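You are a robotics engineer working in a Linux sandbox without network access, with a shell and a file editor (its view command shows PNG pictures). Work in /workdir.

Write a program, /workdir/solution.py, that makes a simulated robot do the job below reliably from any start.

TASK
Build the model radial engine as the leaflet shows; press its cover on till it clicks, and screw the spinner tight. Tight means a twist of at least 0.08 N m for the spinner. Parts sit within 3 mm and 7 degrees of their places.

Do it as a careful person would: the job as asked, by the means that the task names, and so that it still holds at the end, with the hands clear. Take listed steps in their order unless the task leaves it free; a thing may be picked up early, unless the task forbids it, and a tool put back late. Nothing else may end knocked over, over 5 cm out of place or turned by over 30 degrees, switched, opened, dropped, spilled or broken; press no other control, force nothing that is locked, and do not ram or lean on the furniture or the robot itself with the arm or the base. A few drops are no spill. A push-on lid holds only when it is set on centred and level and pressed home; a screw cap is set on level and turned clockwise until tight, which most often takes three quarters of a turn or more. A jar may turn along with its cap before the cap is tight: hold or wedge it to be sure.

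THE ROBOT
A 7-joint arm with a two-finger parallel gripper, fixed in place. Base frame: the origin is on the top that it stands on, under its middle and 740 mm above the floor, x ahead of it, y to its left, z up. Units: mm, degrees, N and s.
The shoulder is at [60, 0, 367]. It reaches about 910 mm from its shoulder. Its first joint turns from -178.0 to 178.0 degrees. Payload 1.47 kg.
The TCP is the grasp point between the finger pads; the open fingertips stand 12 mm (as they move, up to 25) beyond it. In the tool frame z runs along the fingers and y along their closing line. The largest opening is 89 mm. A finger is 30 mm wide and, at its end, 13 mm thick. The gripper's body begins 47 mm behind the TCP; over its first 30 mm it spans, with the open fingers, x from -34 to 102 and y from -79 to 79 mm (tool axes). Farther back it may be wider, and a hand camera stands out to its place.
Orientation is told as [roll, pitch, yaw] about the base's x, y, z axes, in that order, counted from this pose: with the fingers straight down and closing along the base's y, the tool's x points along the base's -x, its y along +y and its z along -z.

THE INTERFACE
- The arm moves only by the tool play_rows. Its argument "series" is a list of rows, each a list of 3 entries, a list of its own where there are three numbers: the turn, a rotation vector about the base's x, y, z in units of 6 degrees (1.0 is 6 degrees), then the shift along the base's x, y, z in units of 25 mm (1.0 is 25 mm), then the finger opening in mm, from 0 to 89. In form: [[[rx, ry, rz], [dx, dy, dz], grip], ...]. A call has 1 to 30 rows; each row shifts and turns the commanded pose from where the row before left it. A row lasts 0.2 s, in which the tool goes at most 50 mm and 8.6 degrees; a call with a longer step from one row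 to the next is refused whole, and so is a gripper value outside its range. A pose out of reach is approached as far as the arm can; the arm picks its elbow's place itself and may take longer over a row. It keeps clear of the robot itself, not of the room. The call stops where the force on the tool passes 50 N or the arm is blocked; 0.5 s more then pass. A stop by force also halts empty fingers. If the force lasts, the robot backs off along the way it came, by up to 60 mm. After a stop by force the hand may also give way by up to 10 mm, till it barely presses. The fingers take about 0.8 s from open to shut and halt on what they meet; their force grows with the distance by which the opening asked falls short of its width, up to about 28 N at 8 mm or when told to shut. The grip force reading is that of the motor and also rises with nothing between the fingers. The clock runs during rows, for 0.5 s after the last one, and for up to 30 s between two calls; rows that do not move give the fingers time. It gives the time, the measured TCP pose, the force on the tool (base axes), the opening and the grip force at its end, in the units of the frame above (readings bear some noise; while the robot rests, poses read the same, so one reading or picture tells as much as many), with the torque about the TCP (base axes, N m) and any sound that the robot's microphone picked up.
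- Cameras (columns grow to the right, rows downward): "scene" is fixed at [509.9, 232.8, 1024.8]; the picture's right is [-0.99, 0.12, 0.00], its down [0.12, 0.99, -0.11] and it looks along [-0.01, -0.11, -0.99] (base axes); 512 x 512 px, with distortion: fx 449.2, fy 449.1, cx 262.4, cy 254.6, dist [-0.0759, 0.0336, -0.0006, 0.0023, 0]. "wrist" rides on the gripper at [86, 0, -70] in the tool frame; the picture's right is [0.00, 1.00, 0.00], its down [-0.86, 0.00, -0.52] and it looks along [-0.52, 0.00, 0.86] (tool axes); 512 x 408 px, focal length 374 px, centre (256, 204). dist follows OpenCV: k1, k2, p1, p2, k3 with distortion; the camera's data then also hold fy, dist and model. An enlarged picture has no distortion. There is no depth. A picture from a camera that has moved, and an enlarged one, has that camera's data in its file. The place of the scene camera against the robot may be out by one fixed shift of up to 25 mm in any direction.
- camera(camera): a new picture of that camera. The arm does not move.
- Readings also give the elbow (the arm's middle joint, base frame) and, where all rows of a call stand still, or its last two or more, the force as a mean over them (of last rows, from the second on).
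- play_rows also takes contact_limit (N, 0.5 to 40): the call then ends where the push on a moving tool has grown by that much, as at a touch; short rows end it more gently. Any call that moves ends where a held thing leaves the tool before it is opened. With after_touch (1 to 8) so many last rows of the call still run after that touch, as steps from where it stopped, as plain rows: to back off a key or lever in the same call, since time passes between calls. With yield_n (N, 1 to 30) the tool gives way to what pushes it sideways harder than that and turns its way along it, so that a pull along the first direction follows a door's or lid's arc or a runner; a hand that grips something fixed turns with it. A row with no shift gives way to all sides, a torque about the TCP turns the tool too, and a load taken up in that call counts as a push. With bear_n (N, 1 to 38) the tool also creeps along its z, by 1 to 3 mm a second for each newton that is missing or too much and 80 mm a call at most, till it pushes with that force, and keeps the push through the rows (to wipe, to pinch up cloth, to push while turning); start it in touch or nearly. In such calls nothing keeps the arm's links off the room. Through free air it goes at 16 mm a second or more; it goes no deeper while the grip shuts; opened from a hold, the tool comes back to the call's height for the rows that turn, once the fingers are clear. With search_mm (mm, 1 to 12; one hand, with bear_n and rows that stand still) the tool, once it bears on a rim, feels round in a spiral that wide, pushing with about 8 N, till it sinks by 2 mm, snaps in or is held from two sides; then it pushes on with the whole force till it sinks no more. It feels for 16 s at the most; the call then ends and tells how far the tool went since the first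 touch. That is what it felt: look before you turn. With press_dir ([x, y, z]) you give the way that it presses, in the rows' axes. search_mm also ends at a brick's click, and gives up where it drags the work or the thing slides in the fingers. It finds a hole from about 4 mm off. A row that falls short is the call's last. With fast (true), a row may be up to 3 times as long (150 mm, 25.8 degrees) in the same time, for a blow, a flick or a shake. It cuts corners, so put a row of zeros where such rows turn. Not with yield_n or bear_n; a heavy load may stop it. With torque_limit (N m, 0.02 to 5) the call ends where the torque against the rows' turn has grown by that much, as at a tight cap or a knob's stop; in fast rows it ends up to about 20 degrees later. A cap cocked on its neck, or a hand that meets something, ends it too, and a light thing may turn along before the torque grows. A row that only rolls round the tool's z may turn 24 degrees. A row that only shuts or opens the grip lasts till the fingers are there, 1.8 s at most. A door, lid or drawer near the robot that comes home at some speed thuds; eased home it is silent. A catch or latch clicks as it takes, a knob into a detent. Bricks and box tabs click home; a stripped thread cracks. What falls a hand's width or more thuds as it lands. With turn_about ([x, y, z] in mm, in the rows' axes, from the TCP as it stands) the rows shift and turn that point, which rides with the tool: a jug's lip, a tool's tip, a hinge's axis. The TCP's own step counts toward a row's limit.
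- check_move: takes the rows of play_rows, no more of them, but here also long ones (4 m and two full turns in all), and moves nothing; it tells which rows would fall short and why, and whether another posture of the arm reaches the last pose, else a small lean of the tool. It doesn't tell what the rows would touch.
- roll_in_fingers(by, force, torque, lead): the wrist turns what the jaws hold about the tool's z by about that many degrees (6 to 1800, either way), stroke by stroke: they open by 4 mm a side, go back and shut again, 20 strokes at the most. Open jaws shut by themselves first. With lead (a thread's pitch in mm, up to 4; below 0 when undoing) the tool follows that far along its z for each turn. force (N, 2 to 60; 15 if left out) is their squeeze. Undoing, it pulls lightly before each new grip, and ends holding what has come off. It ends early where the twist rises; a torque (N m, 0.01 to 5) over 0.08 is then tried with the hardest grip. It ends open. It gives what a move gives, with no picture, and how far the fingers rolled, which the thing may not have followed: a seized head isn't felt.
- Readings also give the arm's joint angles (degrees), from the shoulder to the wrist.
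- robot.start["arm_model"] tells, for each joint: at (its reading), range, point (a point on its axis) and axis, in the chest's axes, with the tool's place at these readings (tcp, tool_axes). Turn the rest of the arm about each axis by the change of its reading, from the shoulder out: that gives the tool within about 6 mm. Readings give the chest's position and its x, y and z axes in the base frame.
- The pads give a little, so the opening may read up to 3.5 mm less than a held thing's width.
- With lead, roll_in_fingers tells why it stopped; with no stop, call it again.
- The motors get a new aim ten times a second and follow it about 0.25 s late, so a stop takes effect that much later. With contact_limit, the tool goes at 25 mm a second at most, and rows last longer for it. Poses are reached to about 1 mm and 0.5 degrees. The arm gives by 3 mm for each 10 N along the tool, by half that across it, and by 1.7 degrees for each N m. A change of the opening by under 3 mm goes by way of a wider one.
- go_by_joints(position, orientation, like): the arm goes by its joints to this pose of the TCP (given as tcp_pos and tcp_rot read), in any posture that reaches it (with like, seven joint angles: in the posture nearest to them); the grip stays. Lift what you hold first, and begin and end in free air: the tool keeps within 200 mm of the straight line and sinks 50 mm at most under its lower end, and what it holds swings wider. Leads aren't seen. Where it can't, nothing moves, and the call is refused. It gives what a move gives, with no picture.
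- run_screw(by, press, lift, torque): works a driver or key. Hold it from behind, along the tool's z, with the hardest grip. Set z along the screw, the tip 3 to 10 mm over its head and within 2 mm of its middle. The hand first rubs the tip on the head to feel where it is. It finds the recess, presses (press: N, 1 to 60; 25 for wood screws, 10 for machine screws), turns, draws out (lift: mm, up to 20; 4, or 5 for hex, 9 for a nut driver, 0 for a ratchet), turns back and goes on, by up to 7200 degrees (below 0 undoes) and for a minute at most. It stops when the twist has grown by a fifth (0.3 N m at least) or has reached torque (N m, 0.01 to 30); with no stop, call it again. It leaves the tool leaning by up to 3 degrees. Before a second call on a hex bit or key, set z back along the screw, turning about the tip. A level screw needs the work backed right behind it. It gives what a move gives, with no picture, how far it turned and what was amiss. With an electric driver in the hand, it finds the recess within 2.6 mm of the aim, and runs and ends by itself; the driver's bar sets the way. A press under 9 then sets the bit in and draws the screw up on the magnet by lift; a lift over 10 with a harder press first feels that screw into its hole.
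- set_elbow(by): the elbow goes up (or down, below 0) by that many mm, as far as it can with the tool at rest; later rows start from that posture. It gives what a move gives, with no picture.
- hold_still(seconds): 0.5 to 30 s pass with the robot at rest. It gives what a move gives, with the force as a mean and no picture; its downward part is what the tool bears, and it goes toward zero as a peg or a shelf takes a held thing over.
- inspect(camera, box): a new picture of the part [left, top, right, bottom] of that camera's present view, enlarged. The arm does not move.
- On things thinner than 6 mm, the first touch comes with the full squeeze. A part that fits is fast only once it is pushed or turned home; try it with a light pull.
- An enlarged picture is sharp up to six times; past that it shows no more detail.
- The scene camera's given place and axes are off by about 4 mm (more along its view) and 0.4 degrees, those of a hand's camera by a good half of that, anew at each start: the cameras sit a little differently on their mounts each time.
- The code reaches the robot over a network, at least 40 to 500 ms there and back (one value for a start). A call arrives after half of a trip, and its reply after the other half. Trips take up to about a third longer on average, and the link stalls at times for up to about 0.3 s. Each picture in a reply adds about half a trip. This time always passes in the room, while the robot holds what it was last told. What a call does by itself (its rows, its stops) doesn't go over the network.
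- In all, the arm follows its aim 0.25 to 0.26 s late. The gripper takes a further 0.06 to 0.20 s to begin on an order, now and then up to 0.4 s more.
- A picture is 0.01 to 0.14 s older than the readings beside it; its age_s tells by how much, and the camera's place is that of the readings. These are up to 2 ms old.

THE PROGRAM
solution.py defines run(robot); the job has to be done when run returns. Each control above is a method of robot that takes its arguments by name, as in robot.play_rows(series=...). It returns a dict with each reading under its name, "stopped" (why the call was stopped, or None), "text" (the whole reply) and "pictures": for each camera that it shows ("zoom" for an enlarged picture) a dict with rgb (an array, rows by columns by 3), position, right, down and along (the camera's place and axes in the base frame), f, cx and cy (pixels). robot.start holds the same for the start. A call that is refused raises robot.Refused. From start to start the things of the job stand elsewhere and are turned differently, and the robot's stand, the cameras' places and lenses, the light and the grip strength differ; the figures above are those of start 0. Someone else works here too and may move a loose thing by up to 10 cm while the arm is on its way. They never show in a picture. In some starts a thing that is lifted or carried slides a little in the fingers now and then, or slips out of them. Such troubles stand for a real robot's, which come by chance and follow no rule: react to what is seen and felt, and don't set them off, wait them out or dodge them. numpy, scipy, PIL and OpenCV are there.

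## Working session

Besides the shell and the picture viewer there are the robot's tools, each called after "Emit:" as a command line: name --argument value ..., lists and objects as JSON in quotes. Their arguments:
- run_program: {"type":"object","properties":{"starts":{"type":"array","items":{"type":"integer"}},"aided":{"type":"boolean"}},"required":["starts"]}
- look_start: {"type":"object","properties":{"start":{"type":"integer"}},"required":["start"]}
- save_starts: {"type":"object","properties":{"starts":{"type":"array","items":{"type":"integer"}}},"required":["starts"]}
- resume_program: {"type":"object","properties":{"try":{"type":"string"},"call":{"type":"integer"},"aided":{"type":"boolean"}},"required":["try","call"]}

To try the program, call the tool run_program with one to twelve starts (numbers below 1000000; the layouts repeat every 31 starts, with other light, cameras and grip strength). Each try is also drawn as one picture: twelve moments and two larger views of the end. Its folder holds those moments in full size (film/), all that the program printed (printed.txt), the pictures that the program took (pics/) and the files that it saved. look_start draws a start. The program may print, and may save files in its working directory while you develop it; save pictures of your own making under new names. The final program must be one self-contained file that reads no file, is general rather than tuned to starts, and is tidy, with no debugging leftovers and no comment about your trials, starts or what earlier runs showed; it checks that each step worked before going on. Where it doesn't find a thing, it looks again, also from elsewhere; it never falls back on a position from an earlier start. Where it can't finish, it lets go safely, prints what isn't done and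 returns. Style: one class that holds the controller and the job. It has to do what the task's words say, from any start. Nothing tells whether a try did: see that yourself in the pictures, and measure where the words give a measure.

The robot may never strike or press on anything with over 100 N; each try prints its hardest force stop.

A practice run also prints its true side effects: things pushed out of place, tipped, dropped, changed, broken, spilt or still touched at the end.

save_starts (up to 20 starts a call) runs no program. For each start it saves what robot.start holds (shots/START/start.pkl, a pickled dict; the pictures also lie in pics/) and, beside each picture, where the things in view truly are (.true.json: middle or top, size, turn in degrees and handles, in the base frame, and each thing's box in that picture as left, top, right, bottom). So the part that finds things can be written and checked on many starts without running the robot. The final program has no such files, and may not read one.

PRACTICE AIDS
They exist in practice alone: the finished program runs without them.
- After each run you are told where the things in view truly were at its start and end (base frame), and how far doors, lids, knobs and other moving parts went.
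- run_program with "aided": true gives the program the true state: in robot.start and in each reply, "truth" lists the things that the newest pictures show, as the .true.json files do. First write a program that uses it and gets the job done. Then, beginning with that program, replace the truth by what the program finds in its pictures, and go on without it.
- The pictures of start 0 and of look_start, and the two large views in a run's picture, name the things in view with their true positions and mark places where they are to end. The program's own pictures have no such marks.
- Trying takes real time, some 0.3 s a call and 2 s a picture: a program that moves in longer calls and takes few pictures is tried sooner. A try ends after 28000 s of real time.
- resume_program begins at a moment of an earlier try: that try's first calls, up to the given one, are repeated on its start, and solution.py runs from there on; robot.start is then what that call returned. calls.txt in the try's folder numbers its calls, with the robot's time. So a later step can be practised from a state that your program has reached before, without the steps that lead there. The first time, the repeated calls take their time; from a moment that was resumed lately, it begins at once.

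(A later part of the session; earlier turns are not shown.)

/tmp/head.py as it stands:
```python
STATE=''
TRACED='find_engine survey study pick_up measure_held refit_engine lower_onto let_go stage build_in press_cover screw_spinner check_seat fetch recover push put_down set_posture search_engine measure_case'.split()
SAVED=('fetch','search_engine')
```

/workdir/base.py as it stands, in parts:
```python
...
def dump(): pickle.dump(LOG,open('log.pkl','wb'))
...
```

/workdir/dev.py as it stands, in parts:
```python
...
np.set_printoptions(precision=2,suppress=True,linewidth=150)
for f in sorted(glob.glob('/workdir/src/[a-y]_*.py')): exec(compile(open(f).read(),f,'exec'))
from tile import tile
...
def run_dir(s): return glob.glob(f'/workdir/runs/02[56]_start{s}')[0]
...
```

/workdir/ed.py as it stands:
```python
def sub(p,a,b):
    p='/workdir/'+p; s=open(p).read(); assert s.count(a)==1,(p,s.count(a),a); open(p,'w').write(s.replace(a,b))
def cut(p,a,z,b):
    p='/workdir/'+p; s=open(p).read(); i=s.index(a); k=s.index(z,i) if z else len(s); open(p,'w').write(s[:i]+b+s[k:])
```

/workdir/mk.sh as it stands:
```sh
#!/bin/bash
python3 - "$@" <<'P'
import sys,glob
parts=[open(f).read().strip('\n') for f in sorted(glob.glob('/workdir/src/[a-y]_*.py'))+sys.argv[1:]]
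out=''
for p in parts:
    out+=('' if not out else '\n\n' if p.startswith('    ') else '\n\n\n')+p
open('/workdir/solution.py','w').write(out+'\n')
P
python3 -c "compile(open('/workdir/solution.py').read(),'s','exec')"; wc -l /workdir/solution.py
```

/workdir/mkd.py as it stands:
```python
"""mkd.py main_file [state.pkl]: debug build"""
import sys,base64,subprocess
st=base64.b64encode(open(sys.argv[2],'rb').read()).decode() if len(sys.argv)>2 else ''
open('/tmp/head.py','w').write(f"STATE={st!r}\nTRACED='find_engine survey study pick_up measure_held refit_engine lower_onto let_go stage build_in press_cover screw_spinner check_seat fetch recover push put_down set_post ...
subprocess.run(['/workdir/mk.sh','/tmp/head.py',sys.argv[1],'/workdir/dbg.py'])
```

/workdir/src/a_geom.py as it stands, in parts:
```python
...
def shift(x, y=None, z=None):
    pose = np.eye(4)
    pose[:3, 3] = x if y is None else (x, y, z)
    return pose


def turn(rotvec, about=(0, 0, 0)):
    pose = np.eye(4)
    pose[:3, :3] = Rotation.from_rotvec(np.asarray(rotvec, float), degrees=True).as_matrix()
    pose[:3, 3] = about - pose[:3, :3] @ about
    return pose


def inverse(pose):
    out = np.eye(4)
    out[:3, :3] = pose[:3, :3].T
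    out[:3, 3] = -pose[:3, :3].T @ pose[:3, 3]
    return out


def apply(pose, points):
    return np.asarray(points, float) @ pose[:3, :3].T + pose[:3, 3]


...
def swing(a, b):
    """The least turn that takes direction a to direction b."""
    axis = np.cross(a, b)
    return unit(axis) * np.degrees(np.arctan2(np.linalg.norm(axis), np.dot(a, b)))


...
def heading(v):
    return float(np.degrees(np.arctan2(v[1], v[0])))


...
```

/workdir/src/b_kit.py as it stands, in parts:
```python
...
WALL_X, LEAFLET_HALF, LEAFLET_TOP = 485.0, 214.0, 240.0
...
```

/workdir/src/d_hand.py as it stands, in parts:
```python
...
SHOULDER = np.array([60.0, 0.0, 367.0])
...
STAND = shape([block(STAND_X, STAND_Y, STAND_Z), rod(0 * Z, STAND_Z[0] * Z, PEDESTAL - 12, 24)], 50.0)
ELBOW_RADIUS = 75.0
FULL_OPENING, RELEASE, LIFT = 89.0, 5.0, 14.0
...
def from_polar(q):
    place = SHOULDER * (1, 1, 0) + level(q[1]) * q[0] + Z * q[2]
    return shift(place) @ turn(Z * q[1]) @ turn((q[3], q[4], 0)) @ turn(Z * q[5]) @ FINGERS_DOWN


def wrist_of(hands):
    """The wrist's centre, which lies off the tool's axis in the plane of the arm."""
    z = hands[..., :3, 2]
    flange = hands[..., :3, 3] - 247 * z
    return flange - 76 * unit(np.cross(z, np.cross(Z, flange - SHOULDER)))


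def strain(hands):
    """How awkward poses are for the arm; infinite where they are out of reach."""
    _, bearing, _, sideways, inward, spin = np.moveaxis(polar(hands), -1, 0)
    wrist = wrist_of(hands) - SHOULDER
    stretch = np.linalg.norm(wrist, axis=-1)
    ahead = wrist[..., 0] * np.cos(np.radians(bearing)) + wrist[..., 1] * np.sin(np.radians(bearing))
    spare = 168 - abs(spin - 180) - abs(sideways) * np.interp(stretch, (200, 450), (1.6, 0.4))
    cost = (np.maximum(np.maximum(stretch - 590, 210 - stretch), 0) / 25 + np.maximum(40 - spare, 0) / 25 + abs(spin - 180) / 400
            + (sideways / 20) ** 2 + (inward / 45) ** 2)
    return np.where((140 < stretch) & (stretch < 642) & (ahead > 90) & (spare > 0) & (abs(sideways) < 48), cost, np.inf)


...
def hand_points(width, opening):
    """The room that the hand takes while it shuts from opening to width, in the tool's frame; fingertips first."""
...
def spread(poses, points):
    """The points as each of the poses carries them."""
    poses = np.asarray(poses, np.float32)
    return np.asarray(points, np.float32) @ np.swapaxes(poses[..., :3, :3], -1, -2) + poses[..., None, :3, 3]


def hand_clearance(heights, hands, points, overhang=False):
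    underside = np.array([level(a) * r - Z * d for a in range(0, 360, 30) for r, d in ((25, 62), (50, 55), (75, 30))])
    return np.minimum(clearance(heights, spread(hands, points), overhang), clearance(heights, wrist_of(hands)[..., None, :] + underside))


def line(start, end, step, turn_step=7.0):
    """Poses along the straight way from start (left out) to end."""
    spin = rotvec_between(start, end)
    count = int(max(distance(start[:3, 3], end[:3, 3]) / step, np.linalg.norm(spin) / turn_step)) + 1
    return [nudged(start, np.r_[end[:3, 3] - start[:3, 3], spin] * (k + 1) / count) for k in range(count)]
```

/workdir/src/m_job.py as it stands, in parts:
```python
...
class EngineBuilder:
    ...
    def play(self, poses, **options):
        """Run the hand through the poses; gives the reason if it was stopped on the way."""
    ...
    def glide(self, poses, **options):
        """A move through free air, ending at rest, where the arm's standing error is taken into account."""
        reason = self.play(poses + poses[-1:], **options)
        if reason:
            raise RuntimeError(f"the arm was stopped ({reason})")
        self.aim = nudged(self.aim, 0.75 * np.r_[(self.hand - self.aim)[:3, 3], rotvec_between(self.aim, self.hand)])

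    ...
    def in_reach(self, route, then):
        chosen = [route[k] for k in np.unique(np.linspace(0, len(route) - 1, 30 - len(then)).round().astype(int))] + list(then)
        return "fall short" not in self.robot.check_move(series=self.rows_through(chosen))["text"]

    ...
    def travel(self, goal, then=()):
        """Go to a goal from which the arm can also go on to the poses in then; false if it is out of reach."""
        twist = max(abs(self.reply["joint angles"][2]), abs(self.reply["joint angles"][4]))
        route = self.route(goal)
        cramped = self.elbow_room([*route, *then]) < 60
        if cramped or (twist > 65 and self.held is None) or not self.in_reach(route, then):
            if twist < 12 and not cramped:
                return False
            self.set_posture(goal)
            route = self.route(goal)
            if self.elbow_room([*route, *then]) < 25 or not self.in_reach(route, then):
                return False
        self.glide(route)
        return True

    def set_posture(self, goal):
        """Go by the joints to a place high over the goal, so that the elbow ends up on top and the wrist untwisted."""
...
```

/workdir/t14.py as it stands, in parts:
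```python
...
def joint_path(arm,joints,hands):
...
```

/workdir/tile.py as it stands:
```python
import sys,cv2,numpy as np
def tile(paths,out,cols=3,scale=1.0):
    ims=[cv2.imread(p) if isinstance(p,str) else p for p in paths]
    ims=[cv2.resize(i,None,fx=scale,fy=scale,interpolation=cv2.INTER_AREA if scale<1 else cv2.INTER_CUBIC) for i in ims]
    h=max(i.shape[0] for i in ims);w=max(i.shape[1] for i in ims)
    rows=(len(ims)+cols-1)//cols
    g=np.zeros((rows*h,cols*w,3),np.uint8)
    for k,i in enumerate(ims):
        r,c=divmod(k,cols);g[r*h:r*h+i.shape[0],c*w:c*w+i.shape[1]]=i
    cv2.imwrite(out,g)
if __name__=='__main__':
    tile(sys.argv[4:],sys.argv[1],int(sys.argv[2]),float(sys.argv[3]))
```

```bash
cd /workdir && cat > main7.py <<'E'
def main(j):
    j.engine=j.mat=shift(520,70,10)@turn(Z*-90); j.leaflet=j.engine@shift(215,0,-10); j.opening=31
    rng=np.random.default_rng(int(j.lens['rgb'].sum())); out=[]
    pts=hand_points(20,31); flat=np.zeros((2000,2000),np.float32)
    while len(out)<26:
        q=[rng.uniform(105,240),rng.uniform(-35,45),44,rng.uniform(-35,35),rng.uniform(0,50),rng.uniform(60,300)]
        hand=from_polar(q); hover=shift(Z*14)@hand@shift(-Z*rng.choice([70,120]))
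        way=np.array(line(hover,hand,5)); s=np.linalg.norm(wrist_of(way)-SHOULDER,axis=1).min()
        if strain(way).max()==np.inf or strain(hover)==np.inf or hand_clearance(flat,way,pts).min()<8 or s>215: continue
        if max(abs(j.reply['joint angles'][2]),abs(j.reply['joint angles'][4]))>30 or not out: j.set_posture(hover)
        route=j.route(hover)
        if not j.in_reach(route,[hand]): continue
        try: j.glide(route)
        except RuntimeError: continue
        way=line(j.aim,hand,5); J=[j.reply['joint angles']]; T=[j.reply['t']]; H=[j.hand]
        for a in range(0,len(way),3):
            why=j.play(way[a:a+3],contact_limit=6); J.append(j.reply['joint angles']); T.append(j.reply['t']); H.append(j.hand)
            if why: break
        j.play(line(j.aim,hover,12))
        out.append(dict(q=q,hover=hover,J=J,T=T,H=H,way=way,why=why,back=j.reply['joint angles'],route=route)); pickle.dump((j.arm.__dict__,out),open('swing.pkl','wb'))
E
python3 mkd.py main7.py; python3 - <<'E'
import json,glob
for s in range(16):
    d=json.load(open(glob.glob(f'/workdir/shots/{s}/pics/*scene*.true.json')[0])) if glob.glob(f'/workdir/shots/{s}/pics/*scene*.true.json') else None
    if s==0: print(str(d)[:600])
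E
```

```text
1968 /workdir/solution.py
{'time_s': 0.0, 'things': [{'name': 'exhaust ring', 'centre': [774.0, -77.0, 16.0], 'size': [136.0, 92.0, 12.0], 'yaw': 169.0, 'tilt': 0, 'foot_top_z': [10.0, 22.0], 'box': [107, 158, 165, 199]}, {'name': 'finned cylinder', 'centre': [486.0, 175.0, 21.0], 'size': [55.0, 22.0, 22.0], 'yaw': 170.0, 'tilt': 0, 'foot_top_z': [10.0, 32.0], 'box': [258, 265, 283, 275]}, {'name': 'finned cylinder', 'centre': [243.0, -38.0, 21.0], 'size': [55.0, 22.0, 22.0], 'yaw': 33.0, 'tilt': 0, 'foot_top_z': [10.0, 32.0], 'box': [353, 156, 376, 177]}, {'name': 'finned cylinder', 'centre': [454.0, 235.0, 11.0], 'si
```

Emit:
run_program --starts '[14,45,76]'

```text
start 14: the program ran to its end; ended at 427 s after 284 calls; force stops 0; side effects: none; picture: runs/038_start14/film.png
truly, at the start (base frame, mm): exhaust ring middle [742.0, -53.0, 16.0], turned 180.0 degrees; finned cylinder middle [302.0, 18.0, 21.0], turned -117.0 degrees; finned cylinder middle [223.0, -19.0, 21.0], turned 89.0 degrees; finned cylinder middle [388.0, -41.0, 21.0], turned -10.0 degrees; finned cylinder middle [269.0, 199.0, 21.0], turned 9.0 degrees; finned cylinder middle [354.0, 113.0, 21.0], turned 117.0 degrees; finned cylinder middle [559.0, -19.0, 21.0], turned -170.0 degrees; finned cylinder middle [471.0, 219.0, 17.0], turned -69.0 degrees; ignition ring middle [711.0, 61.0, 16.0], turned -19.0 degrees; large gear middle [708.0, 237.0, 5.0], turned -30.0 degrees; small gear middle [614.0, 218.0, 5.0], turned 122.0 degrees; small gear middle [572.0, 148.0, 15.0], turned -3.0 degrees; small gear middle [428.0, 216.0, 5.0], turned 132.0 degrees; gear housing middle [720.0, 163.0, 22.0], turned 180.0 degrees; propeller middle [330.0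, -87.0, 16.0], turned 180.0 degrees; hub plate middle [526.0, -65.0, 19.0], turned 180.0 degrees
truly, at the end (base frame, mm): exhaust ring middle [742.0, -53.0, 16.0], turned 180.0 degrees; finned cylinder middle [322.0, 16.0, 21.0], turned -140.0 degrees; finned cylinder middle [185.0, -16.0, 11.0], turned 87.0 degrees; finned cylinder middle [388.0, -41.0, 21.0], turned -10.0 degrees; finned cylinder middle [269.0, 199.0, 21.0], turned 9.0 degrees; finned cylinder middle [354.0, 113.0, 21.0], turned 117.0 degrees; finned cylinder middle [559.0, -19.0, 21.0], turned -170.0 degrees; finned cylinder middle [471.0, 219.0, 17.0], turned -69.0 degrees; ignition ring middle [711.0, 61.0, 16.0], turned -19.0 degrees; large gear middle [708.0, 237.0, 5.0], turned -30.0 degrees; small gear middle [614.0, 218.0, 5.0], turned 122.0 degrees; small gear middle [572.0, 148.0, 15.0], turned -3.0 degrees; small gear middle [428.0, 216.0, 5.0], turned 132.0 degrees; gear housing middle [720.0, 163.0, 22.0], turned 180.0 degrees; propeller middle [330.0, -87.0, 16.0], turned -179.0 degrees; hub plate middle [526.0, -65.0, 19.0], turned 180.0 degrees
built 0 robot t 426.7 real 276 calls 284

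start 45: the program ran to its end; ended at 444 s after 305 calls; force stops 0; side effects: none; picture: runs/038_start45/film.png
truly, at the start (base frame, mm): exhaust ring middle [742.0, -53.0, 16.0], turned 180.0 degrees; finned cylinder middle [302.0, 18.0, 21.0], turned -117.0 degrees; finned cylinder middle [223.0, -19.0, 21.0], turned 89.0 degrees; finned cylinder middle [388.0, -41.0, 21.0], turned -10.0 degrees; finned cylinder middle [269.0, 199.0, 21.0], turned 9.0 degrees; finned cylinder middle [354.0, 113.0, 21.0], turned 117.0 degrees; finned cylinder middle [559.0, -19.0, 21.0], turned -170.0 degrees; finned cylinder middle [471.0, 219.0, 17.0], turned -69.0 degrees; ignition ring middle [711.0, 61.0, 16.0], turned -19.0 degrees; large gear middle [708.0, 237.0, 5.0], turned -30.0 degrees; small gear middle [614.0, 218.0, 5.0], turned 122.0 degrees; small gear middle [572.0, 148.0, 15.0], turned -3.0 degrees; small gear middle [428.0, 216.0, 5.0], turned 132.0 degrees; gear housing middle [720.0, 163.0, 22.0], turned 180.0 degrees; propeller middle [330.0, -87.0, 16.0], turned 180.0 degrees; hub plate middle [526.0, -65.0, 19.0], turned 180.0 degrees
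truly, at the end (base frame, mm): exhaust ring middle [742.0, -53.0, 16.0], turned -180.0 degrees; finned cylinder middle [303.0, 18.0, 21.0], turned -117.0 degrees; finned cylinder middle [193.0, -20.0, 11.0], turned 75.0 degrees; finned cylinder middle [388.0, -41.0, 21.0], turned -10.0 degrees; finned cylinder middle [269.0, 199.0, 21.0], turned 9.0 degrees; finned cylinder middle [354.0, 113.0, 21.0], turned 117.0 degrees; finned cylinder middle [559.0, -19.0, 21.0], turned -170.0 degrees; finned cylinder middle [471.0, 219.0, 17.0], turned -69.0 degrees; ignition ring middle [711.0, 61.0, 16.0], turned -19.0 degrees; large gear middle [708.0, 237.0, 5.0], turned -30.0 degrees; small gear middle [614.0, 218.0, 5.0], turned 122.0 degrees; small gear middle [572.0, 148.0, 15.0], turned -3.0 degrees; small gear middle [428.0, 216.0, 5.0], turned 132.0 degrees; gear housing middle [720.0, 163.0, 22.0], turned -180.0 degrees; propeller middle [330.0, -87.0, 16.0], turned 180.0 degrees; hub plate middle [526.0, -65.0, 19.0], turned -180.0 degrees
built 0 robot t 443.7 real 328 calls 305

start 76: the program ran to its end; ended at 430 s after 281 calls; force stops 0; side effects: none; picture: runs/038_start76/film.png
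truly, at the start (base frame, mm): exhaust ring middle [742.0, -53.0, 16.0], turned 180.0 degrees; finned cylinder middle [302.0, 18.0, 21.0], turned -117.0 degrees; finned cylinder middle [223.0, -19.0, 21.0], turned 89.0 degrees; finned cylinder middle [388.0, -41.0, 21.0], turned -10.0 degrees; finned cylinder middle [269.0, 199.0, 21.0], turned 9.0 degrees; finned cylinder middle [354.0, 113.0, 21.0], turned 117.0 degrees; finned cylinder middle [559.0, -19.0, 21.0], turned -170.0 degrees; finned cylinder middle [471.0, 219.0, 17.0], turned -69.0 degrees; ignition ring middle [711.0, 61.0, 16.0], turned -19.0 degrees; large gear middle [708.0, 237.0, 5.0], turned -30.0 degrees; small gear middle [614.0, 218.0, 5.0], turned 122.0 degrees; small gear middle [572.0, 148.0, 15.0], turned -3.0 degrees; small gear middle [428.0, 216.0, 5.0], turned 132.0 degrees; gear housing middle [720.0, 163.0, 22.0], turned 180.0 degrees; propeller middle [330.0, -87.0, 16.0], turned 180.0 degrees; hub plate middle [526.0, -65.0, 19.0], turned 180.0 degrees
truly, at the end (base frame, mm): exhaust ring middle [742.0, -53.0, 16.0], turned 180.0 degrees; finned cylinder middle [286.0, 94.0, 21.0], turned -179.0 degrees; finned cylinder middle [227.0, -16.0, 21.0], turned 80.0 degrees; finned cylinder middle [388.0, -41.0, 21.0], turned -9.0 degrees; finned cylinder middle [269.0, 199.0, 21.0], turned 9.0 degrees; finned cylinder middle [354.0, 113.0, 21.0], turned 117.0 degrees; finned cylinder middle [559.0, -19.0, 21.0], turned -170.0 degrees; finned cylinder middle [471.0, 219.0, 17.0], turned -69.0 degrees; ignition ring middle [711.0, 61.0, 16.0], turned -19.0 degrees; large gear middle [708.0, 237.0, 5.0], turned -30.0 degrees; small gear middle [614.0, 218.0, 5.0], turned 122.0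 degrees; small gear middle [572.0, 148.0, 15.0], turned -3.0 degrees; small gear middle [428.0, 216.0, 5.0], turned 132.0 degrees; gear housing middle [720.0, 163.0, 22.0], turned 180.0 degrees; propeller middle [330.0, -87.0, 16.0], turned -179.0 degrees; hub plate middle [526.0, -65.0, 19.0], turned 180.0 degrees
built 0 robot t 429.8 real 303 calls 281
```

```bash
cd /workdir && cat > t15.py <<'E'
from dev import *
exec(open('t14.py').read().split("for q,j0")[0].split('\n',2)[2])
rows=[]
for f in sorted(glob.glob('runs/038*/swing.pkl')):
    a,out=pickle.load(open(f,'rb')); arm=Record(**a)
    for d in out:
        J=np.array(d['J']); way=np.array(d['way']); P=joint_path(arm,J[0],way)
        pred=np.vstack([np.r_[J[0],0],P[np.minimum(np.arange(1,len(J))*3-1,len(P)-1)]]); dev=np.abs(J-pred[:,:7])[:,[0,2]].max(1)
        k=np.argmax(dev>15) if dev.max()>15 else None
        est=np.linalg.norm(wrist_of(way)-SHOULDER,axis=1).min()
        rows.append((est,d['q'],k,P[:,3].max(),np.abs(P[:,5]).min(),P[:,7].min(),J,d['why'],dev.max()))
for est,q,k,j4,j6,tr,J,why,dev in sorted(rows,key=lambda r:r[0]):
    print(f'{est:.0f} tr{tr:.0f} j4 {j4:.0f} j6 {j6:.0f}',np.round(q).astype(int)[[0,1,3,4]],f'dev{dev:.0f}',('' if k is None else f'SWING {k} {J[k-1].round().astype(int)} {J[k].round().astype(int)}'),J[0].round().astype(int)[[2,4]],'STOP' if why else '')
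E
python3 t15.py
```

```text
144 tr146 j4 179 j6 0 [220 -14   0   0] dev61 SWING 5 [  4   3  -9 176  30   1 -70] [-66  14  30 167 -84   7  12] [-19 -17] 
147 tr147 j4 178 j6 8 [161  20   3  12] dev0  [-2  2] 
147 tr151 j4 178 j6 16 [208  -4 -14   1] dev1  [ 11 -21] STOP
148 tr148 j4 178 j6 12 [139  15   0  17] dev0  [3 2] 
150 tr150 j4 178 j6 10 [199  14  -6   5] dev13  [23 13] STOP
151 tr153 j4 177 j6 19 [190 -18  15   4] dev101 SWING 3 [  -9  -11  -22  177   25   23 -117] [  13   -7  -42  176   33   19 -123] [-18  13] STOP
151 tr155 j4 177 j6 6 [186  36   8   7] dev1  [14 21] 
152 tr156 j4 177 j6 24 [167  -9  20   7] dev50 SWING 3 [ -6 -11 -23 177  26  29 -14] [-40  -5  17 175  44  29 -26] [-20  14] STOP
156 tr165 j4 175 j6 24 [179  19  24   3] dev20 SWING 3 [  -5   -7    5  174   43   33 -141] [ -10   -3   13  173   50   29 -146] [-7 28] 
157 tr165 j4 175 j6 1 [225 -27  -6   1] dev1  [-23 -27] 
158 tr166 j4 175 j6 1 [212  12   6   4] dev1  [26 27] 
160 tr160 j4 176 j6 19 [160 -22   9  14] dev11  [-31  -8] STOP
162 tr162 j4 176 j6 12 [208   2  -7   5] dev2  [18  5] 
164 tr165 j4 175 j6 3 [201 -29 -24   0] dev89 SWING 3 [-34 -24  40 174  -8  38 118] [-36 -20  40 174 -16  34 123] [49  7] 
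165 tr165 j4 175 j6 14 [161 -24   2  16] dev5  [-21 -10] STOP
166 tr168 j4 174 j6 15 [202 -31 -11   7] dev1  [13 -3] 
168 tr167 j4 174 j6 4 [204  27   0   8] dev1  [4 2] STOP
168 tr169 j4 174 j6 23 [144   9 -10  19] dev2  [33  7] 
169 tr171 j4 174 j6 7 [225  13   7   3] dev2  [-4  6] 
170 tr176 j4 173 j6 21 [226  41  17   0] dev1  [-15  14] 
171 tr172 j4 174 j6 19 [224  18  15   1] dev91 SWING 7 [  60   -4  -50  172   39   19 -162] [  41    3  -26  169   59   20 -176] [-31  -2] 
172 tr173 j4 173 j6 17 [151 -32  -6  19] dev1  [ 2 -3] 
173 tr177 j4 173 j6 23 [181   1  17  10] dev1  [-22  11] 
173 tr184 j4 171 j6 20 [196  16  20   5] dev0  [ 0 21] 
176 tr180 j4 172 j6 22 [228  -4  18   1] dev2  [-33  15] STOP
178 tr179 j4 172 j6 6 [212  12   3   8] dev1  [12 11] 
178 tr181 j4 172 j6 12 [211 -12   9   7] dev1  [-8 12] 
180 tr186 j4 171 j6 24 [180   5  18  11] dev1  [-18   7] 
180 tr181 j4 172 j6 11 [197 -16  -5  11] dev2  [ 3 -3] STOP
180 tr182 j4 172 j6 16 [170  -1  -6  17] dev1  [-2 -7] STOP
182 tr184 j4 171 j6 16 [198 -32  10  11] dev1  [-12   9] 
182 tr182 j4 172 j6 14 [183 -17   5  15] dev2  [-4  4] STOP
182 tr183 j4 171 j6 23 [139 -20   3  24] dev1  [-21  -6] 
183 tr183 j4 171 j6 3 [232  45   1   5] dev1  [7 6] 
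184 tr184 j4 171 j6 7 [214  37 -13   7] dev101 SWING 6 [  1 -11  51 171  -7  26  65] [ -6  -4  53 171 -24  22  76] [48 16] 
184 tr193 j4 170 j6 27 [172  -8 -22  12] dev1  [ 16 -18] 
184 tr187 j4 171 j6 23 [146 -31 -10  22] dev1  [ 4 -5] 
185 tr186 j4 171 j6 4 [232  17  -2   5] dev0  [-6 -8] STOP
185 tr193 j4 170 j6 23 [214  -7  20   5] dev1  [-17  23] 
186 tr188 j4 171 j6 16 [180 -25  -9  15] dev0  [ -8 -12] 
187 tr197 j4 169 j6 26 [195  -6 -23   8] dev1  [ 15 -15] 
188 tr188 j4 171 j6 15 [186 -21   3  15] dev0  [-11  -1] 
188 tr198 j4 169 j6 27 [190 -13  23   9] dev2  [-17  14] STOP
188 tr190 j4 170 j6 25 [219  19 -17   6] dev53 SWING 5 [-28   9  51 166 -60  28 173] [ -1  11  23 165 -64  24 176] [50 -2] 
189 tr203 j4 168 j6 34 [185 -26 -31   5] dev1  [ 22 -31] 
190 tr191 j4 170 j6 23 [148 -27  -2  24] dev1  [7 1] 
191 tr192 j4 170 j6 12 [207  20   4  12] dev0  [-4  2] 
192 tr196 j4 169 j6 15 [206  14 -10  11] dev0  [ 6 -7] 
194 tr197 j4 169 j6 23 [165  -5   7  21] dev1  [-16   0] STOP
194 tr197 j4 169 j6 8 [229   7   7   7] dev0  [11 14] STOP
195 tr197 j4 169 j6 16 [199 -12  -7  14] dev1  [ 8 -6] STOP
196 tr210 j4 166 j6 36 [201  31  31   3] dev29 SWING 5 [  32   10  -20  164   58   37 -173] [  17   13   -4  164   61   34 -175] [-28  33] 
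197 tr200 j4 168 j6 20 [204 -21  -9  13] dev2  [26  3] 
198 tr199 j4 168 j6 13 [209 -27  -6  12] dev0  [ -8 -10] 
198 tr200 j4 168 j6 14 [235  32  -9   7] dev1  [16 -9] 
198 tr197 j4 169 j6 14 [207 -25  10  12] dev3  [-62 -17] 
200 tr204 j4 167 j6 22 [188 -30  11  16] dev0  [-16   3] 
201 tr202 j4 168 j6 11 [230 -20   6   9] dev1  [-4  5] STOP
202 tr204 j4 167 j6 14 [223  -8   8  10] dev1  [-8  5] 
202 tr202 j4 168 j6 19 [185  24   2  19] dev0  [8 4] 
202 tr214 j4 166 j6 28 [218 -19  24   6] dev0  [-14  30] 
203 tr219 j4 164 j6 39 [183 -13  33   8] dev0  [-32  29] STOP
204 tr214 j4 165 j6 24 [202 -29 -22  10] dev0  [ -4 -21] STOP
204 tr212 j4 166 j6 32 [190 -29  16  15] dev1  [-46  -4] 
204 tr205 j4 167 j6 21 [191  26  -2  18] dev1  [31  6] 
204 tr215 j4 165 j6 33 [172  -8 -17  19] dev2  [43  0] 
205 tr215 j4 165 j6 26 [203 -14  21  11] dev1  [-16  13] STOP
205 tr205 j4 167 j6 28 [142  -4   1  28] dev0  [5 1] 
206 tr216 j4 165 j6 34 [146  -5 -28  21] dev0  [  9 -19] STOP
207 tr221 j4 164 j6 32 [234   0 -27   2] dev1  [ 21 -36] 
209 tr221 j4 164 j6 35 [191  -3 -23  14] dev4  [41 -7] STOP
209 tr211 j4 166 j6 25 [170 -26 -14  22] dev1  [-12 -12] 
210 tr215 j4 165 j6 18 [233  43  12   9] dev2  [-12   8] 
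211 tr225 j4 163 j6 36 [197   5 -27  11] dev1  [ 34 -14] STOP
212 tr225 j4 163 j6 36 [205 -20  24  11] dev1  [-41   9] STOP
213 tr219 j4 165 j6 24 [200  11  15  16] dev1  [-8 10] 
214 tr221 j4 164 j6 25 [218 -17  17  11] dev1  [-21  17] 
214 tr214 j4 165 j6 14 [231  13  -1  12] dev0  [-5 -3] 
```

```bash
cd /workdir && cat >> t15.py <<'E'
print('----')
def elbow(q):
    links = np.array(list(itertools.accumulate(map(turn, arm.axes * (np.array(q)-arm.at)[:, None], arm.points), np.matmul)))
    return spread(links, arm.points[:, None])[3, 0]
for est,q,k,j4,j6,tr,J,why,dev in sorted(rows,key=lambda r:r[0]):
    if k is not None:
        print(f'{est:.0f}',np.round(q).astype(int)); 
        for a in J[max(k-1,0):]: print('    ',a.round().astype(int),elbow(a).round())
E
python3 t15.py | sed -n '/----/,$p'
```

```text
----
144 [220 -14  44   0   0 228]
     [  4   3  -9 176  30   1 -70] [128.  -3. 657.]
     [-66  14  30 167 -84   7  12] [132. -95. 640.]
     [-64  18  28 164 -93   8  21] [ 142. -113.  630.]
151 [190 -18  44  15   4 260]
     [  -9  -11  -22  177   25   23 -117] [ 47. -18. 664.]
     [  13   -7  -42  176   33   19 -123] [ 73. -33. 663.]
     [  46  -38 -111  171  -70   29  -56] [ -39. -173.  588.]
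     [  53  -38 -119  169  -77   27  -51] [ -24. -190.  580.]
     [  55  -39 -121  169  -78   26  -50] [ -21. -193.  579.]
152 [167  -9  44  20   7 150]
     [ -6 -11 -23 177  26  29 -14] [ 50. -20. 664.]
     [-40  -5  17 175  44  29 -26] [ 89.  -4. 663.]
     [-38   1  18 174  50  24 -30] [112. -20. 659.]
     [-46   4  27 174  53  21 -33] [124. -32. 656.]
156 [179  19  44  24   3 262]
     [  -5   -7    5  174   43   33 -141] [ 75.   3. 664.]
     [ -10   -3   13  173   50   29 -146] [ 99.   5. 662.]
     [  -9    3   14  172   56   26 -151] [125.   3. 657.]
     [  -8    8   16  170   65   22 -158] [152.   1. 650.]
     [  -8   12   17  169   70   20 -162] [171.  -0. 643.]
164 [201 -29  44 -24   0 100]
     [-34 -24  40 174  -8  38 118] [ 12.  74. 651.]
     [-36 -20  40 174 -16  34 123] [ 31.  63. 656.]
     [-40 -15  40 174 -24  30 128] [ 53.  50. 660.]
     [-49  -9  44 174 -36  27 137] [ 81.  31. 662.]
     [-56  -3  45 172 -51  27 147] [102.   4. 662.]
     [-58   5  42 170 -67  29 158] [123. -34. 656.]
     [-58  11  39 167 -78  32 165] [139. -66. 646.]
     [-57  17  36 166 -85  34 170] [153. -89. 636.]
171 [224  18  44  15   1 295]
     [  60   -4  -50  172   39   19 -162] [101. -10. 662.]
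     [  41    3  -26  169   59   20 -176] [123.  25. 657.]
     [ -24   10   38  168   56   11 -174] [156.  -7. 649.]
     [ -28   17   42  167   57    4 -176] [186. -27. 636.]
184 [214  37  44 -13   7 136]
     [  1 -11  51 171  -7  26  65] [ 37.  40. 661.]
     [ -6  -4  53 171 -24  22  76] [ 76.  40. 662.]
     [-10   4  50 168 -46  23  92] [121.  30. 657.]
     [ -8  11  43 166 -62  24 103] [159.  22. 647.]
     [ -6  17  38 164 -72  25 110] [187.  20. 636.]
188 [219  19  44 -17   6  68]
     [-28   9  51 166 -60  28 173] [149.  -1. 651.]
     [ -1  11  23 165 -64  24 176] [164.  18. 645.]
     [ 24  13  -3 165 -63  18 176] [167.  45. 641.]
196 [201  31  44  31   3 277]
     [  32   10  -20  164   58   37 -173] [153.  36. 648.]
     [  17   13   -4  164   61   34 -175] [173.  31. 641.]
     [   3   15   10  164   61   29 -175] [187.  16. 636.]
```

```bash
cd /workdir && cp -r src /tmp/src_ctx8 && (time python3 t11.py 1 25 cylinder "small gear" spinner > /tmp/a140.txt 2>&1 &) ; sed 's/(140 < stretch)/(175 < stretch)/' src/d_hand.py > /tmp/d175.py; mkdir -p /tmp/w175 && cp -r src dev.py t3.py t11.py tile.py /tmp/w175/ && cp /tmp/d175.py /tmp/w175/src/d_hand.py && cd /tmp/w175 && sed -i 's#/workdir/src#/tmp/w175/src#' dev.py && ln -sfn /workdir/shots shots && ls /tmp/leaf* | head -3; time python3 t11.py 1 25 cylinder "small gear" spinner; cat /tmp/a140.txt
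```

```text
/tmp/leaf32.pkl
/tmp/leaf33.pkl
/tmp/leaf34.pkl
cylinder {'plan': 17, 'none': 4, 'skew': 4} 132 ['141,-33,11 y-98 t90 off29', '165,45,4 y-112 t26 off11', '167,62,10 y-109 t32 off0', '150,146,0 y70 t0 off18']
small gear {'plan': 16, 'none': 4, 'skew': 5} 134 ['156,7,0 y84 t0 off9', '159,-34,0 y99 t0 off9', '161,124,7 y43 t90 off12', '149,-61,0 y-111 t0 off13']
spinner {'plan': 21, 'none': 3, 'skew': 1} 94 ['147,96,13 y-70 t90 off28', '164,22,13 y84 t90 off16', '174,81,26 y-0 t103 off-4']
cylinder {'plan': 17, 'none': 4, 'skew': 4} 137 ['141,-33,11 y-98 t90 off29', '165,45,4 y-112 t26 off11', '167,62,10 y-109 t32 off0', '150,146,0 y70 t0 off18']
small gear {'plan': 16, 'none': 4, 'skew': 5} 161 ['156,7,0 y84 t0 off9', '159,-34,0 y99 t0 off9', '161,124,7 y43 t90 off12', '149,-61,0 y-111 t0 off13']
real	6m10.984s
user	6m3.715s
sys	0m1.718s
```

```bash
cd /workdir && python3 - <<'E'
from ed import *
sub('src/d_hand.py','(140 < stretch)','(175 < stretch)')
E
(python3 t3.py 33 34 37 38 > /tmp/o1.txt 2>&1 &); python3 t3.py 41 42 45 40 > /tmp/o2.txt 2>&1; sleep 20; cat /tmp/o1.txt /tmp/o2.txt
```

```text
start 33
  cylinder r333 tilt0 STAGE cost 5.6 (1.9) w54.4 o11 [  0.  -0. 247.] [551.   5.  44.  -0.  -0. 175.] tilt 0 t8.0
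  cylinder r161 tilt24 STAGE cost 13.7 (7.9) w21.9 o11 [ 39.  14. 128.] [326.  26.  49.  -4.  51. 184.] tilt 9 t3.6
  cylinder r122 tilt0 STAGE cost 6.8 (2.2) w54.4 o11 [  1.  30. 179.] [556.   3.  42.   1.  21. 177.] tilt 9 t3.7
  cylinder r423 tilt91 STAGE cost 17.7 (2.6) w54.4 o11 [  0.   2. 298.] [559.   4.  42.   0.   0. 176.] tilt 90 t5.1
  cylinder r564 tilt90 STAGE cost 10.1 (2.3) w54.4 o11 [ -2. -30. 176.] [312.  27.  40. -18.  27. 213.] tilt 28 t15.2
  ignition ring r736 tilt9 STAGE cost 5.5 (1.8) w5.6 o11 [-11. -19. 159.] [545.  -9.  41.  -3. -30. 174.] tilt 0 t3.4
  small gear r748 tilt0 final cost 4.1 (2.2) w14.1 o11 [  2. -20. 185.] [403.  11. 108. -13. -15. 139.] tilt 0 t17.6
start 34
  cylinder r510 tilt0 final cost 4.1 (3.9) w19.9 o4 [-0. -0. 62.] [362.   5.  74.  -0.   0. 214.] tilt 0 t7.0
  cylinder r131 tilt27 STAGE cost 12.1 (6.6) w19.9 o13 [ 38.  16. 138.] [349.  29.  49.  -0.  51. 181.] tilt 9 t1.8
  small gear r559 tilt13 final cost 2.0 (1.2) w14.1 o11 [ 12.   5. 111.] [408.   6. 103.  -0.   0. 234.] tilt 0 t4.8
start 37
  cylinder r407 tilt0 STAGE cost 5.1 (1.8) w54.4 o11 [  0.  -0. 160.] [376.  55.  44.  -0.  -0. 185.] tilt 0 t4.5
  cylinder r308 tilt0 STAGE cost 4.9 (1.1) w54.4 o11 [  0.  -0. 237.] [376.  55.  35.  -0.  -0. 185.] tilt 0 t7.7
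  cylinder r184 tilt0 STAGE cost 7.0 (2.7) w54.4 o11 [ -3.  20. 188.] [381.  59.  37.  -0.  20. 181.] tilt 0 t3.9
  ignition ring r717 tilt15 STAGE cost 5.2 (1.6) w5.6 o11 [  8. -17. 183.] [361.  63.  41.  -2. -30. 177.] tilt 0 t4.1
  small gear r295 tilt0 final cost 1.9 (1.1) w14.1 o11 [  0.   0. 177.] [411.  34. 106.  -0.   0. 131.] tilt 0 t3.5
  large gear r605 tilt0 final cost 1.5 (0.3) w18.9 o11 [ -0.   0. 215.] [422.  31. 115.  -0.   0. 193.] tilt 0 t3.6
start 38
  cylinder r576 tilt0 STAGE cost 4.4 (1.0) w54.4 o11 [ -0.  -0. 165.] [541.  -2.  35.   0.  -0. 182.] tilt 0 t4.8
  cylinder r218 tilt0 STAGE cost 8.5 (4.5) w54.4 o11 [ 27.  12. 114.] [552.  -2.  43.  -1.  21. 182.] tilt 9 t4.3
  cylinder r121 tilt0 STAGE cost 9.2 (4.0) w54.4 o8 [ 22.  33. 146.] [543.  -2.  44.  -1.  22. 182.] tilt 18 t3.4
  cylinder r120 tilt0 STAGE cost 7.1 (1.8) w19.9 o11 [  8.  39. 169.] [537.  -2.  45.  -1.  22. 182.] tilt 18 t2.8
start 41
  exhaust ring r697 tilt7 STAGE cost 5.2 (1.9) w11.3 o11 [  6.   4. 104.] [602.  13.  37.  -0.  -0. 182.] tilt 0 t7.4
  cylinder r286 tilt0 STAGE cost 4.9 (1.0) w54.4 o11 [ -0.  -0. 172.] [362.  46.  35.  -0.  -0. 179.] tilt 0 t8.1
  small gear r295 tilt0 final cost 1.9 (1.1) w14.1 o11 [  0.   0. 176.] [430.  25. 106.   0.   0. 140.] tilt 0 t3.2
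  large gear r459 tilt48 final cost 4.5 (1.8) w18.9 o11 [-12.  15.  65.] [457.  23. 114.  -4.  30. 187.] tilt 0 t13.5
  DRAG propeller [55.  0.  0.] [125.  34.  40.  25.  37. 146.] [163.98  69.21  40.39] 6.1
  propeller r182 tilt0 STAGE cost 9.0 (5.5) w23.9 o5 [ 30.   1. 272.] [617.   8.  41.   2. -30. 184.] tilt 0 t1.8
start 42
  cylinder r207 tilt0 STAGE cost 5.6 (1.6) w54.4 o11 [  6.  19. 161.] [393. -77.  37.  -1.  20. 182.] tilt 0 t4.8
  small gear r315 tilt0 final cost 1.6 (0.9) w14.1 o11 [  0.   0. 110.] [417. -54. 106.  -0.   0. 159.] tilt 0 t3.1
  propeller r386 tilt0 final cost 3.5 (2.6) w23.9 o6 [ -6. -29. 168.] [429. -55. 130.  -1. -30. 178.] tilt 0 t0.7
start 45
  cylinder r163 tilt0 STAGE cost 6.5 (2.1) w54.4 o11 [ -2.  20. 186.] [327.  18.  40.   0.  11. 177.] tilt 9 t4.0
  large gear r689 tilt0 final cost 2.6 (0.9) w18.9 o11 [  7.  -8. 221.] [465.   9. 116.  -8.  -6. 126.] tilt 0 t3.8
start 40
  cylinder r260 tilt21 STAGE cost 6.3 (2.4) w54.4 o11 [ -8.  18. 158.] [372.  45.  43.   0.  21. 180.] tilt 9 t3.6
  cylinder r191 tilt0 final cost 4.5 (1.7) w19.9 o11 [ 12.  16. 142.] [425.  15.  75. -19.   5. 255.] tilt 0 t5.4
  cylinder r160 tilt0 STAGE cost 7.3 (2.9) w54.4 o11 [ 18.  24. 144.] [368.  45.  45.  -0.  21. 180.] tilt 9 t3.9
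  cylinder r333 tilt94 STAGE cost 9.5 (3.0) w54.4 o11 [-23.   5. 253.] [595.   3.  37.  -3. -52. 177.] tilt 18 t16.6
  small gear r736 tilt0 final cost 3.9 (1.6) w14.1 o11 [ -0. -20. 180.] [432.  24. 108. -16. -12. 126.] tilt 0 t2.1
  large gear r581 tilt0 final cost 1.4 (0.3) w18.9 o11 [  0.   0. 175.] [442.  22. 115.  -0.   0. 173.] tilt 0 t3.1
```

```bash
cd /workdir && python3 - <<'E'
import json,glob
for s in range(16):
    T={}
    for f in glob.glob(f'/workdir/shots/{s}/pics/*.true.json'):
        for t in json.load(open(f))['things']: T[(t['name'],tuple(t['centre']))]=t
    near=sorted(T.values(),key=lambda t:t['centre'][0])[:2]; far=max(T.values(),key=lambda t:(t['centre'][0]-60)**2+t['centre'][1]**2)
    print(s,[(t['name'][:8],t['centre'],t['yaw'],t['tilt']) for t in near],(far['name'][:8],far['centre']))
E
```

```text
0 [('finned c', [243.0, -38.0, 21.0], 33.0, 0), ('finned c', [274.0, 170.0, 21.0], 166.0, 0)] ('exhaust ', [774.0, -77.0, 16.0])
1 [('finned c', [221.0, 63.0, 21.0], -10.0, 0), ('finned c', [245.0, 232.0, 21.0], 161.0, 0)] ('ignition', [825.0, 185.0, 15.0])
2 [('finned c', [159.0, 122.0, 17.0], 163.0, 25), ('finned c', [179.0, 26.0, 21.0], 100.0, 0)] ('small ge', [807.0, -27.0, 5.0])
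3 [('finned c', [163.0, 82.0, 19.0], -33.0, 18), ('finned c', [247.0, 136.0, 21.0], 17.0, 0)] ('gear hou', [753.0, 159.0, 22.0])
4 [('finned c', [172.0, 283.0, 21.0], 15.0, 11), ('finned c', [183.0, 202.0, 21.0], -93.0, 0)] ('small ge', [795.0, 344.0, 5.0])
5 [('propelle', [247.0, -43.0, 16.0], 88.0, 0), ('finned c', [290.0, 26.0, 21.0], 102.0, 0)] ('ignition', [815.0, 112.0, 16.0])
6 [('finned c', [122.0, 318.0, 21.0], 126.0, 0), ('finned c', [183.0, 264.0, 21.0], -116.0, 0)] ('ignition', [722.0, 277.0, 16.0])
7 [('finned c', [150.0, 198.0, 11.0], -94.0, 0), ('finned c', [154.0, 76.0, 11.0], 78.0, 0)] ('small ge', [810.0, -74.0, 5.0])
8 [('finned c', [196.0, 90.0, 21.0], -95.0, 0), ('finned c', [252.0, 140.0, 21.0], -176.0, 0)] ('large ge', [730.0, 336.0, 5.0])
9 [('finned c', [157.0, 239.0, 17.0], 137.0, 23), ('finned c', [158.0, 322.0, 11.0], 56.0, 90)] ('small ge', [750.0, 261.0, 15.0])
10 [('propelle', [174.0, 68.0, 16.0], 89.0, 0), ('finned c', [289.0, 96.0, 21.0], -157.0, 0)] ('ignition', [795.0, 166.0, 13.0])
11 [('finned c', [61.0, -293.0, 21.0], -113.0, 0), ('finned c', [104.0, -202.0, 21.0], 173.0, 0)] ('ignition', [517.0, -563.0, 16.0])
12 [('finned c', [210.0, 128.0, 18.0], -154.0, 28), ('small ge', [335.0, 202.0, 15.0], -179.0, 0)] ('small ge', [834.0, 179.0, 7.0])
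13 [('finned c', [185.0, 259.0, 11.0], -84.0, 90), ('finned c', [279.0, 311.0, 19.0], -63.0, 19)] ('ignition', [841.0, 226.0, 13.0])
14 [('finned c', [223.0, -19.0, 21.0], 89.0, 0), ('finned c', [269.0, 199.0, 21.0], 9.0, 0)] ('large ge', [708.0, 237.0, 5.0])
15 [('finned c', [231.0, 331.0, 11.0], -17.0, 90), ('propelle', [269.0, 75.0, 16.0], 78.0, 0)] ('ignition', [828.0, 243.0, 14.0])
```

```bash
cd /workdir && python3 - <<'E'
from ed import *
sub('src/d_hand.py','''    """How awkward poses are for the arm; infinite where they are out of reach."""''','''    """How awkward poses are for the arm; infinite where they are out of reach, or fold it so far, there or on the
    way up, that it would swing its elbow out."""''')
sub('src/d_hand.py','''    stretch = np.linalg.norm(wrist, axis=-1)
''','''    stretch, fold = np.linalg.norm(wrist, axis=-1), np.linalg.norm(np.maximum(wrist, (-np.inf, -np.inf, 0)), axis=-1)
''')
sub('src/d_hand.py','np.maximum(stretch - 590, 210 - stretch)','np.maximum(stretch - 590, 210 - fold)')
sub('src/d_hand.py','(175 < stretch)','(fold > 170)')
E
(python3 t3.py 33 34 37 38 > /tmp/o1.txt 2>&1 &); python3 t3.py 41 42 45 40 > /tmp/o2.txt 2>&1; sleep 20; cat /tmp/o1.txt /tmp/o2.txt | grep -v "r[3-7][0-9][0-9] "
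```

```text
start 33
  cylinder r161 tilt24 STAGE cost 14.0 (8.2) w21.9 o11 [ 39.  14. 128.] [326.  26.  49.  -4.  51. 184.] tilt 9 t2.4
  cylinder r122 tilt0 STAGE cost 7.4 (2.8) w54.4 o11 [  1.  30. 179.] [556.   3.  42.   1.  21. 177.] tilt 9 t4.1
start 34
  cylinder r131 tilt27 STAGE cost 12.9 (7.3) w19.9 o13 [ 38.  16. 138.] [349.  29.  49.  -0.  51. 181.] tilt 9 t1.6
  large gear r275 tilt0 final cost 1.8 (0.7) w18.9 o11 [ -0.  -0. 184.] [416.  10. 115.  -0.   0. 185.] tilt 0 t3.2
start 37
  cylinder r184 tilt0 STAGE cost 7.0 (2.7) w54.4 o11 [ -3.  20. 188.] [381.  59.  37.  -0.  20. 181.] tilt 0 t3.4
start 38
  cylinder r218 tilt0 STAGE cost 8.5 (4.5) w54.4 o11 [ 27.  12. 114.] [552.  -2.  43.  -1.  21. 182.] tilt 9 t3.8
  cylinder r121 tilt0 STAGE cost 9.2 (4.0) w54.4 o8 [ 22.  33. 146.] [543.  -2.  44.  -1.  22. 182.] tilt 18 t3.3
  cylinder r120 tilt0 STAGE cost 7.1 (1.8) w19.9 o11 [  8.  39. 169.] [537.  -2.  45.  -1.  22. 182.] tilt 18 t2.5
start 41
  cylinder r286 tilt0 STAGE cost 4.9 (1.0) w54.4 o11 [ -0.  -0. 172.] [362.  46.  35.  -0.  -0. 179.] tilt 0 t4.7
  small gear r295 tilt0 final cost 1.9 (1.1) w14.1 o11 [  0.   0. 176.] [430.  25. 106.   0.   0. 140.] tilt 0 t3.1
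  DRAG propeller [55.  0.  0.] [125.  34.  40.  25.  37. 146.] [163.98  69.21  40.39] 5.3
  propeller r182 tilt0 STAGE cost 11.4 (7.5) w23.9 o5 [ 40.   2. 273.] [619.   8.  58.   2. -27. 184.] tilt 13 t1.3
start 42
  cylinder r207 tilt0 STAGE cost 5.6 (1.6) w54.4 o11 [  6.  19. 161.] [393. -77.  37.  -1.  20. 182.] tilt 0 t3.8
start 45
  cylinder r163 tilt0 STAGE cost 6.7 (2.0) w54.4 o11 [ -3.  30. 185.] [328.   3.  42.   1.  21. 177.] tilt 9 t4.3
start 40
  cylinder r260 tilt21 STAGE cost 6.3 (2.4) w54.4 o11 [ -8.  18. 158.] [372.  45.  43.   0.  21. 180.] tilt 9 t3.0
  cylinder r191 tilt0 final cost 5.0 (2.2) w19.9 o11 [ 12.  16. 142.] [425.  15.  75. -19.   5. 255.] tilt 0 t5.8
  cylinder r160 tilt0 STAGE cost 7.3 (2.9) w54.4 o11 [ 18.  24. 144.] [368.  45.  45.  -0.  21. 180.] tilt 9 t3.7
```

```bash
cd /workdir && cp /tmp/src_ctx8/d_hand.py src/d_hand.py && python3 - <<'E'
from ed import *
sub('src/d_hand.py','''def strain(hands):''','''def folded(hands):
    """Whether the arm is folded so far, in these poses or on the way up from them, that it may swing its elbow out."""
    return np.linalg.norm(np.maximum(wrist_of(hands) - SHOULDER, (-np.inf, -np.inf, 0)), axis=-1) < 172


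def strain(hands):''')
sub('src/d_hand.py','''            + (sideways / 20) ** 2 + (inward / 45) ** 2)''','''            + (sideways / 20) ** 2 + (inward / 45) ** 2 + 1.2 * folded(hands))''')
sub('src/d_hand.py','ELBOW_RADIUS = 75.0','ELBOW_RADIUS, ELBOW_SWING = 75.0, 275.0')
sub('src/m_job.py','''        route = self.route(goal)
        cramped =''','''        route = self.route(goal)
        if folded(np.array([*route, *then])).any() and apply(inverse(self.engine), SHOULDER)[0] + ELBOW_SWING + ELBOW_RADIUS > WALL_X:
            return False
        cramped =''')
E
grep -n "folded" src/*.py; python3 t3.py 41 37| grep -v "r[3-7][0-9][0-9] "; python3 - <<'E'
import pickle,glob,numpy as np
from dev import *
for s in range(32,47):
    try: E=pickle.load(open(run_dir(s)+'/studied.pkl','rb'))['s']['engine']; print(s-31,E[:2,3].round(),round(heading(E[:3,0])),round(485-apply(inverse(E),SHOULDER)[0]))
    except Exception as e: print(s,e)
E
```

```text
src/d_hand.py:47:def folded(hands):
src/d_hand.py:48:    """Whether the arm is folded so far, in these poses or on the way up from them, that it may swing its elbow out."""
src/d_hand.py:60:            + (sideways / 20) ** 2 + (inward / 45) ** 2 + 1.2 * folded(hands))
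src/m_job.py:90:        if folded(np.array([*route, *then])).any() and apply(inverse(self.engine), SHOULDER)[0] + ELBOW_SWING + ELBOW_RADIUS > WALL_X:
start 41
  cylinder r286 tilt0 STAGE cost 4.9 (1.0) w54.4 o11 [ -0.  -0. 172.] [362.  46.  35.  -0.  -0. 179.] tilt 0 t5.6
  small gear r295 tilt0 final cost 1.9 (1.1) w14.1 o11 [  0.   0. 176.] [430.  25. 106.   0.   0. 140.] tilt 0 t3.2
  DRAG propeller [55.  0.  0.] [125.  34.  40.  25.  37. 146.] [163.98  69.21  40.39] 6.3
  propeller r182 tilt0 STAGE cost 8.8 (5.5) w23.9 o6 [ 20.   1. 272.] [618.   8.  40.   1. -20. 184.] tilt 0 t2.0
start 37
  cylinder r184 tilt0 final cost 6.3 (5.3) w19.9 o11 [ 10.   2. 283.] [449.  23.  73.   9.   5. 298.] tilt 0 t2.0
1 [520. 121.] -90 366
2 [470.  70.] -90 415
3 [470.  70.] -90 414
4 [470. 271.] -90 213
5 [520. 121.] -90 365
6 [421. 220.] -90 264
7 [470.  70.] -90 416
8 [471. 170.] -90 316
9 [469. 168.] -90 318
10 [470. 171.] -90 312
11 [ 311. -353.] -135 558
12 [520.  70.] -90 417
13 [520. 169.] -90 317
14 [519.  70.] -90 415
15 [520. 171.] -90 314
```

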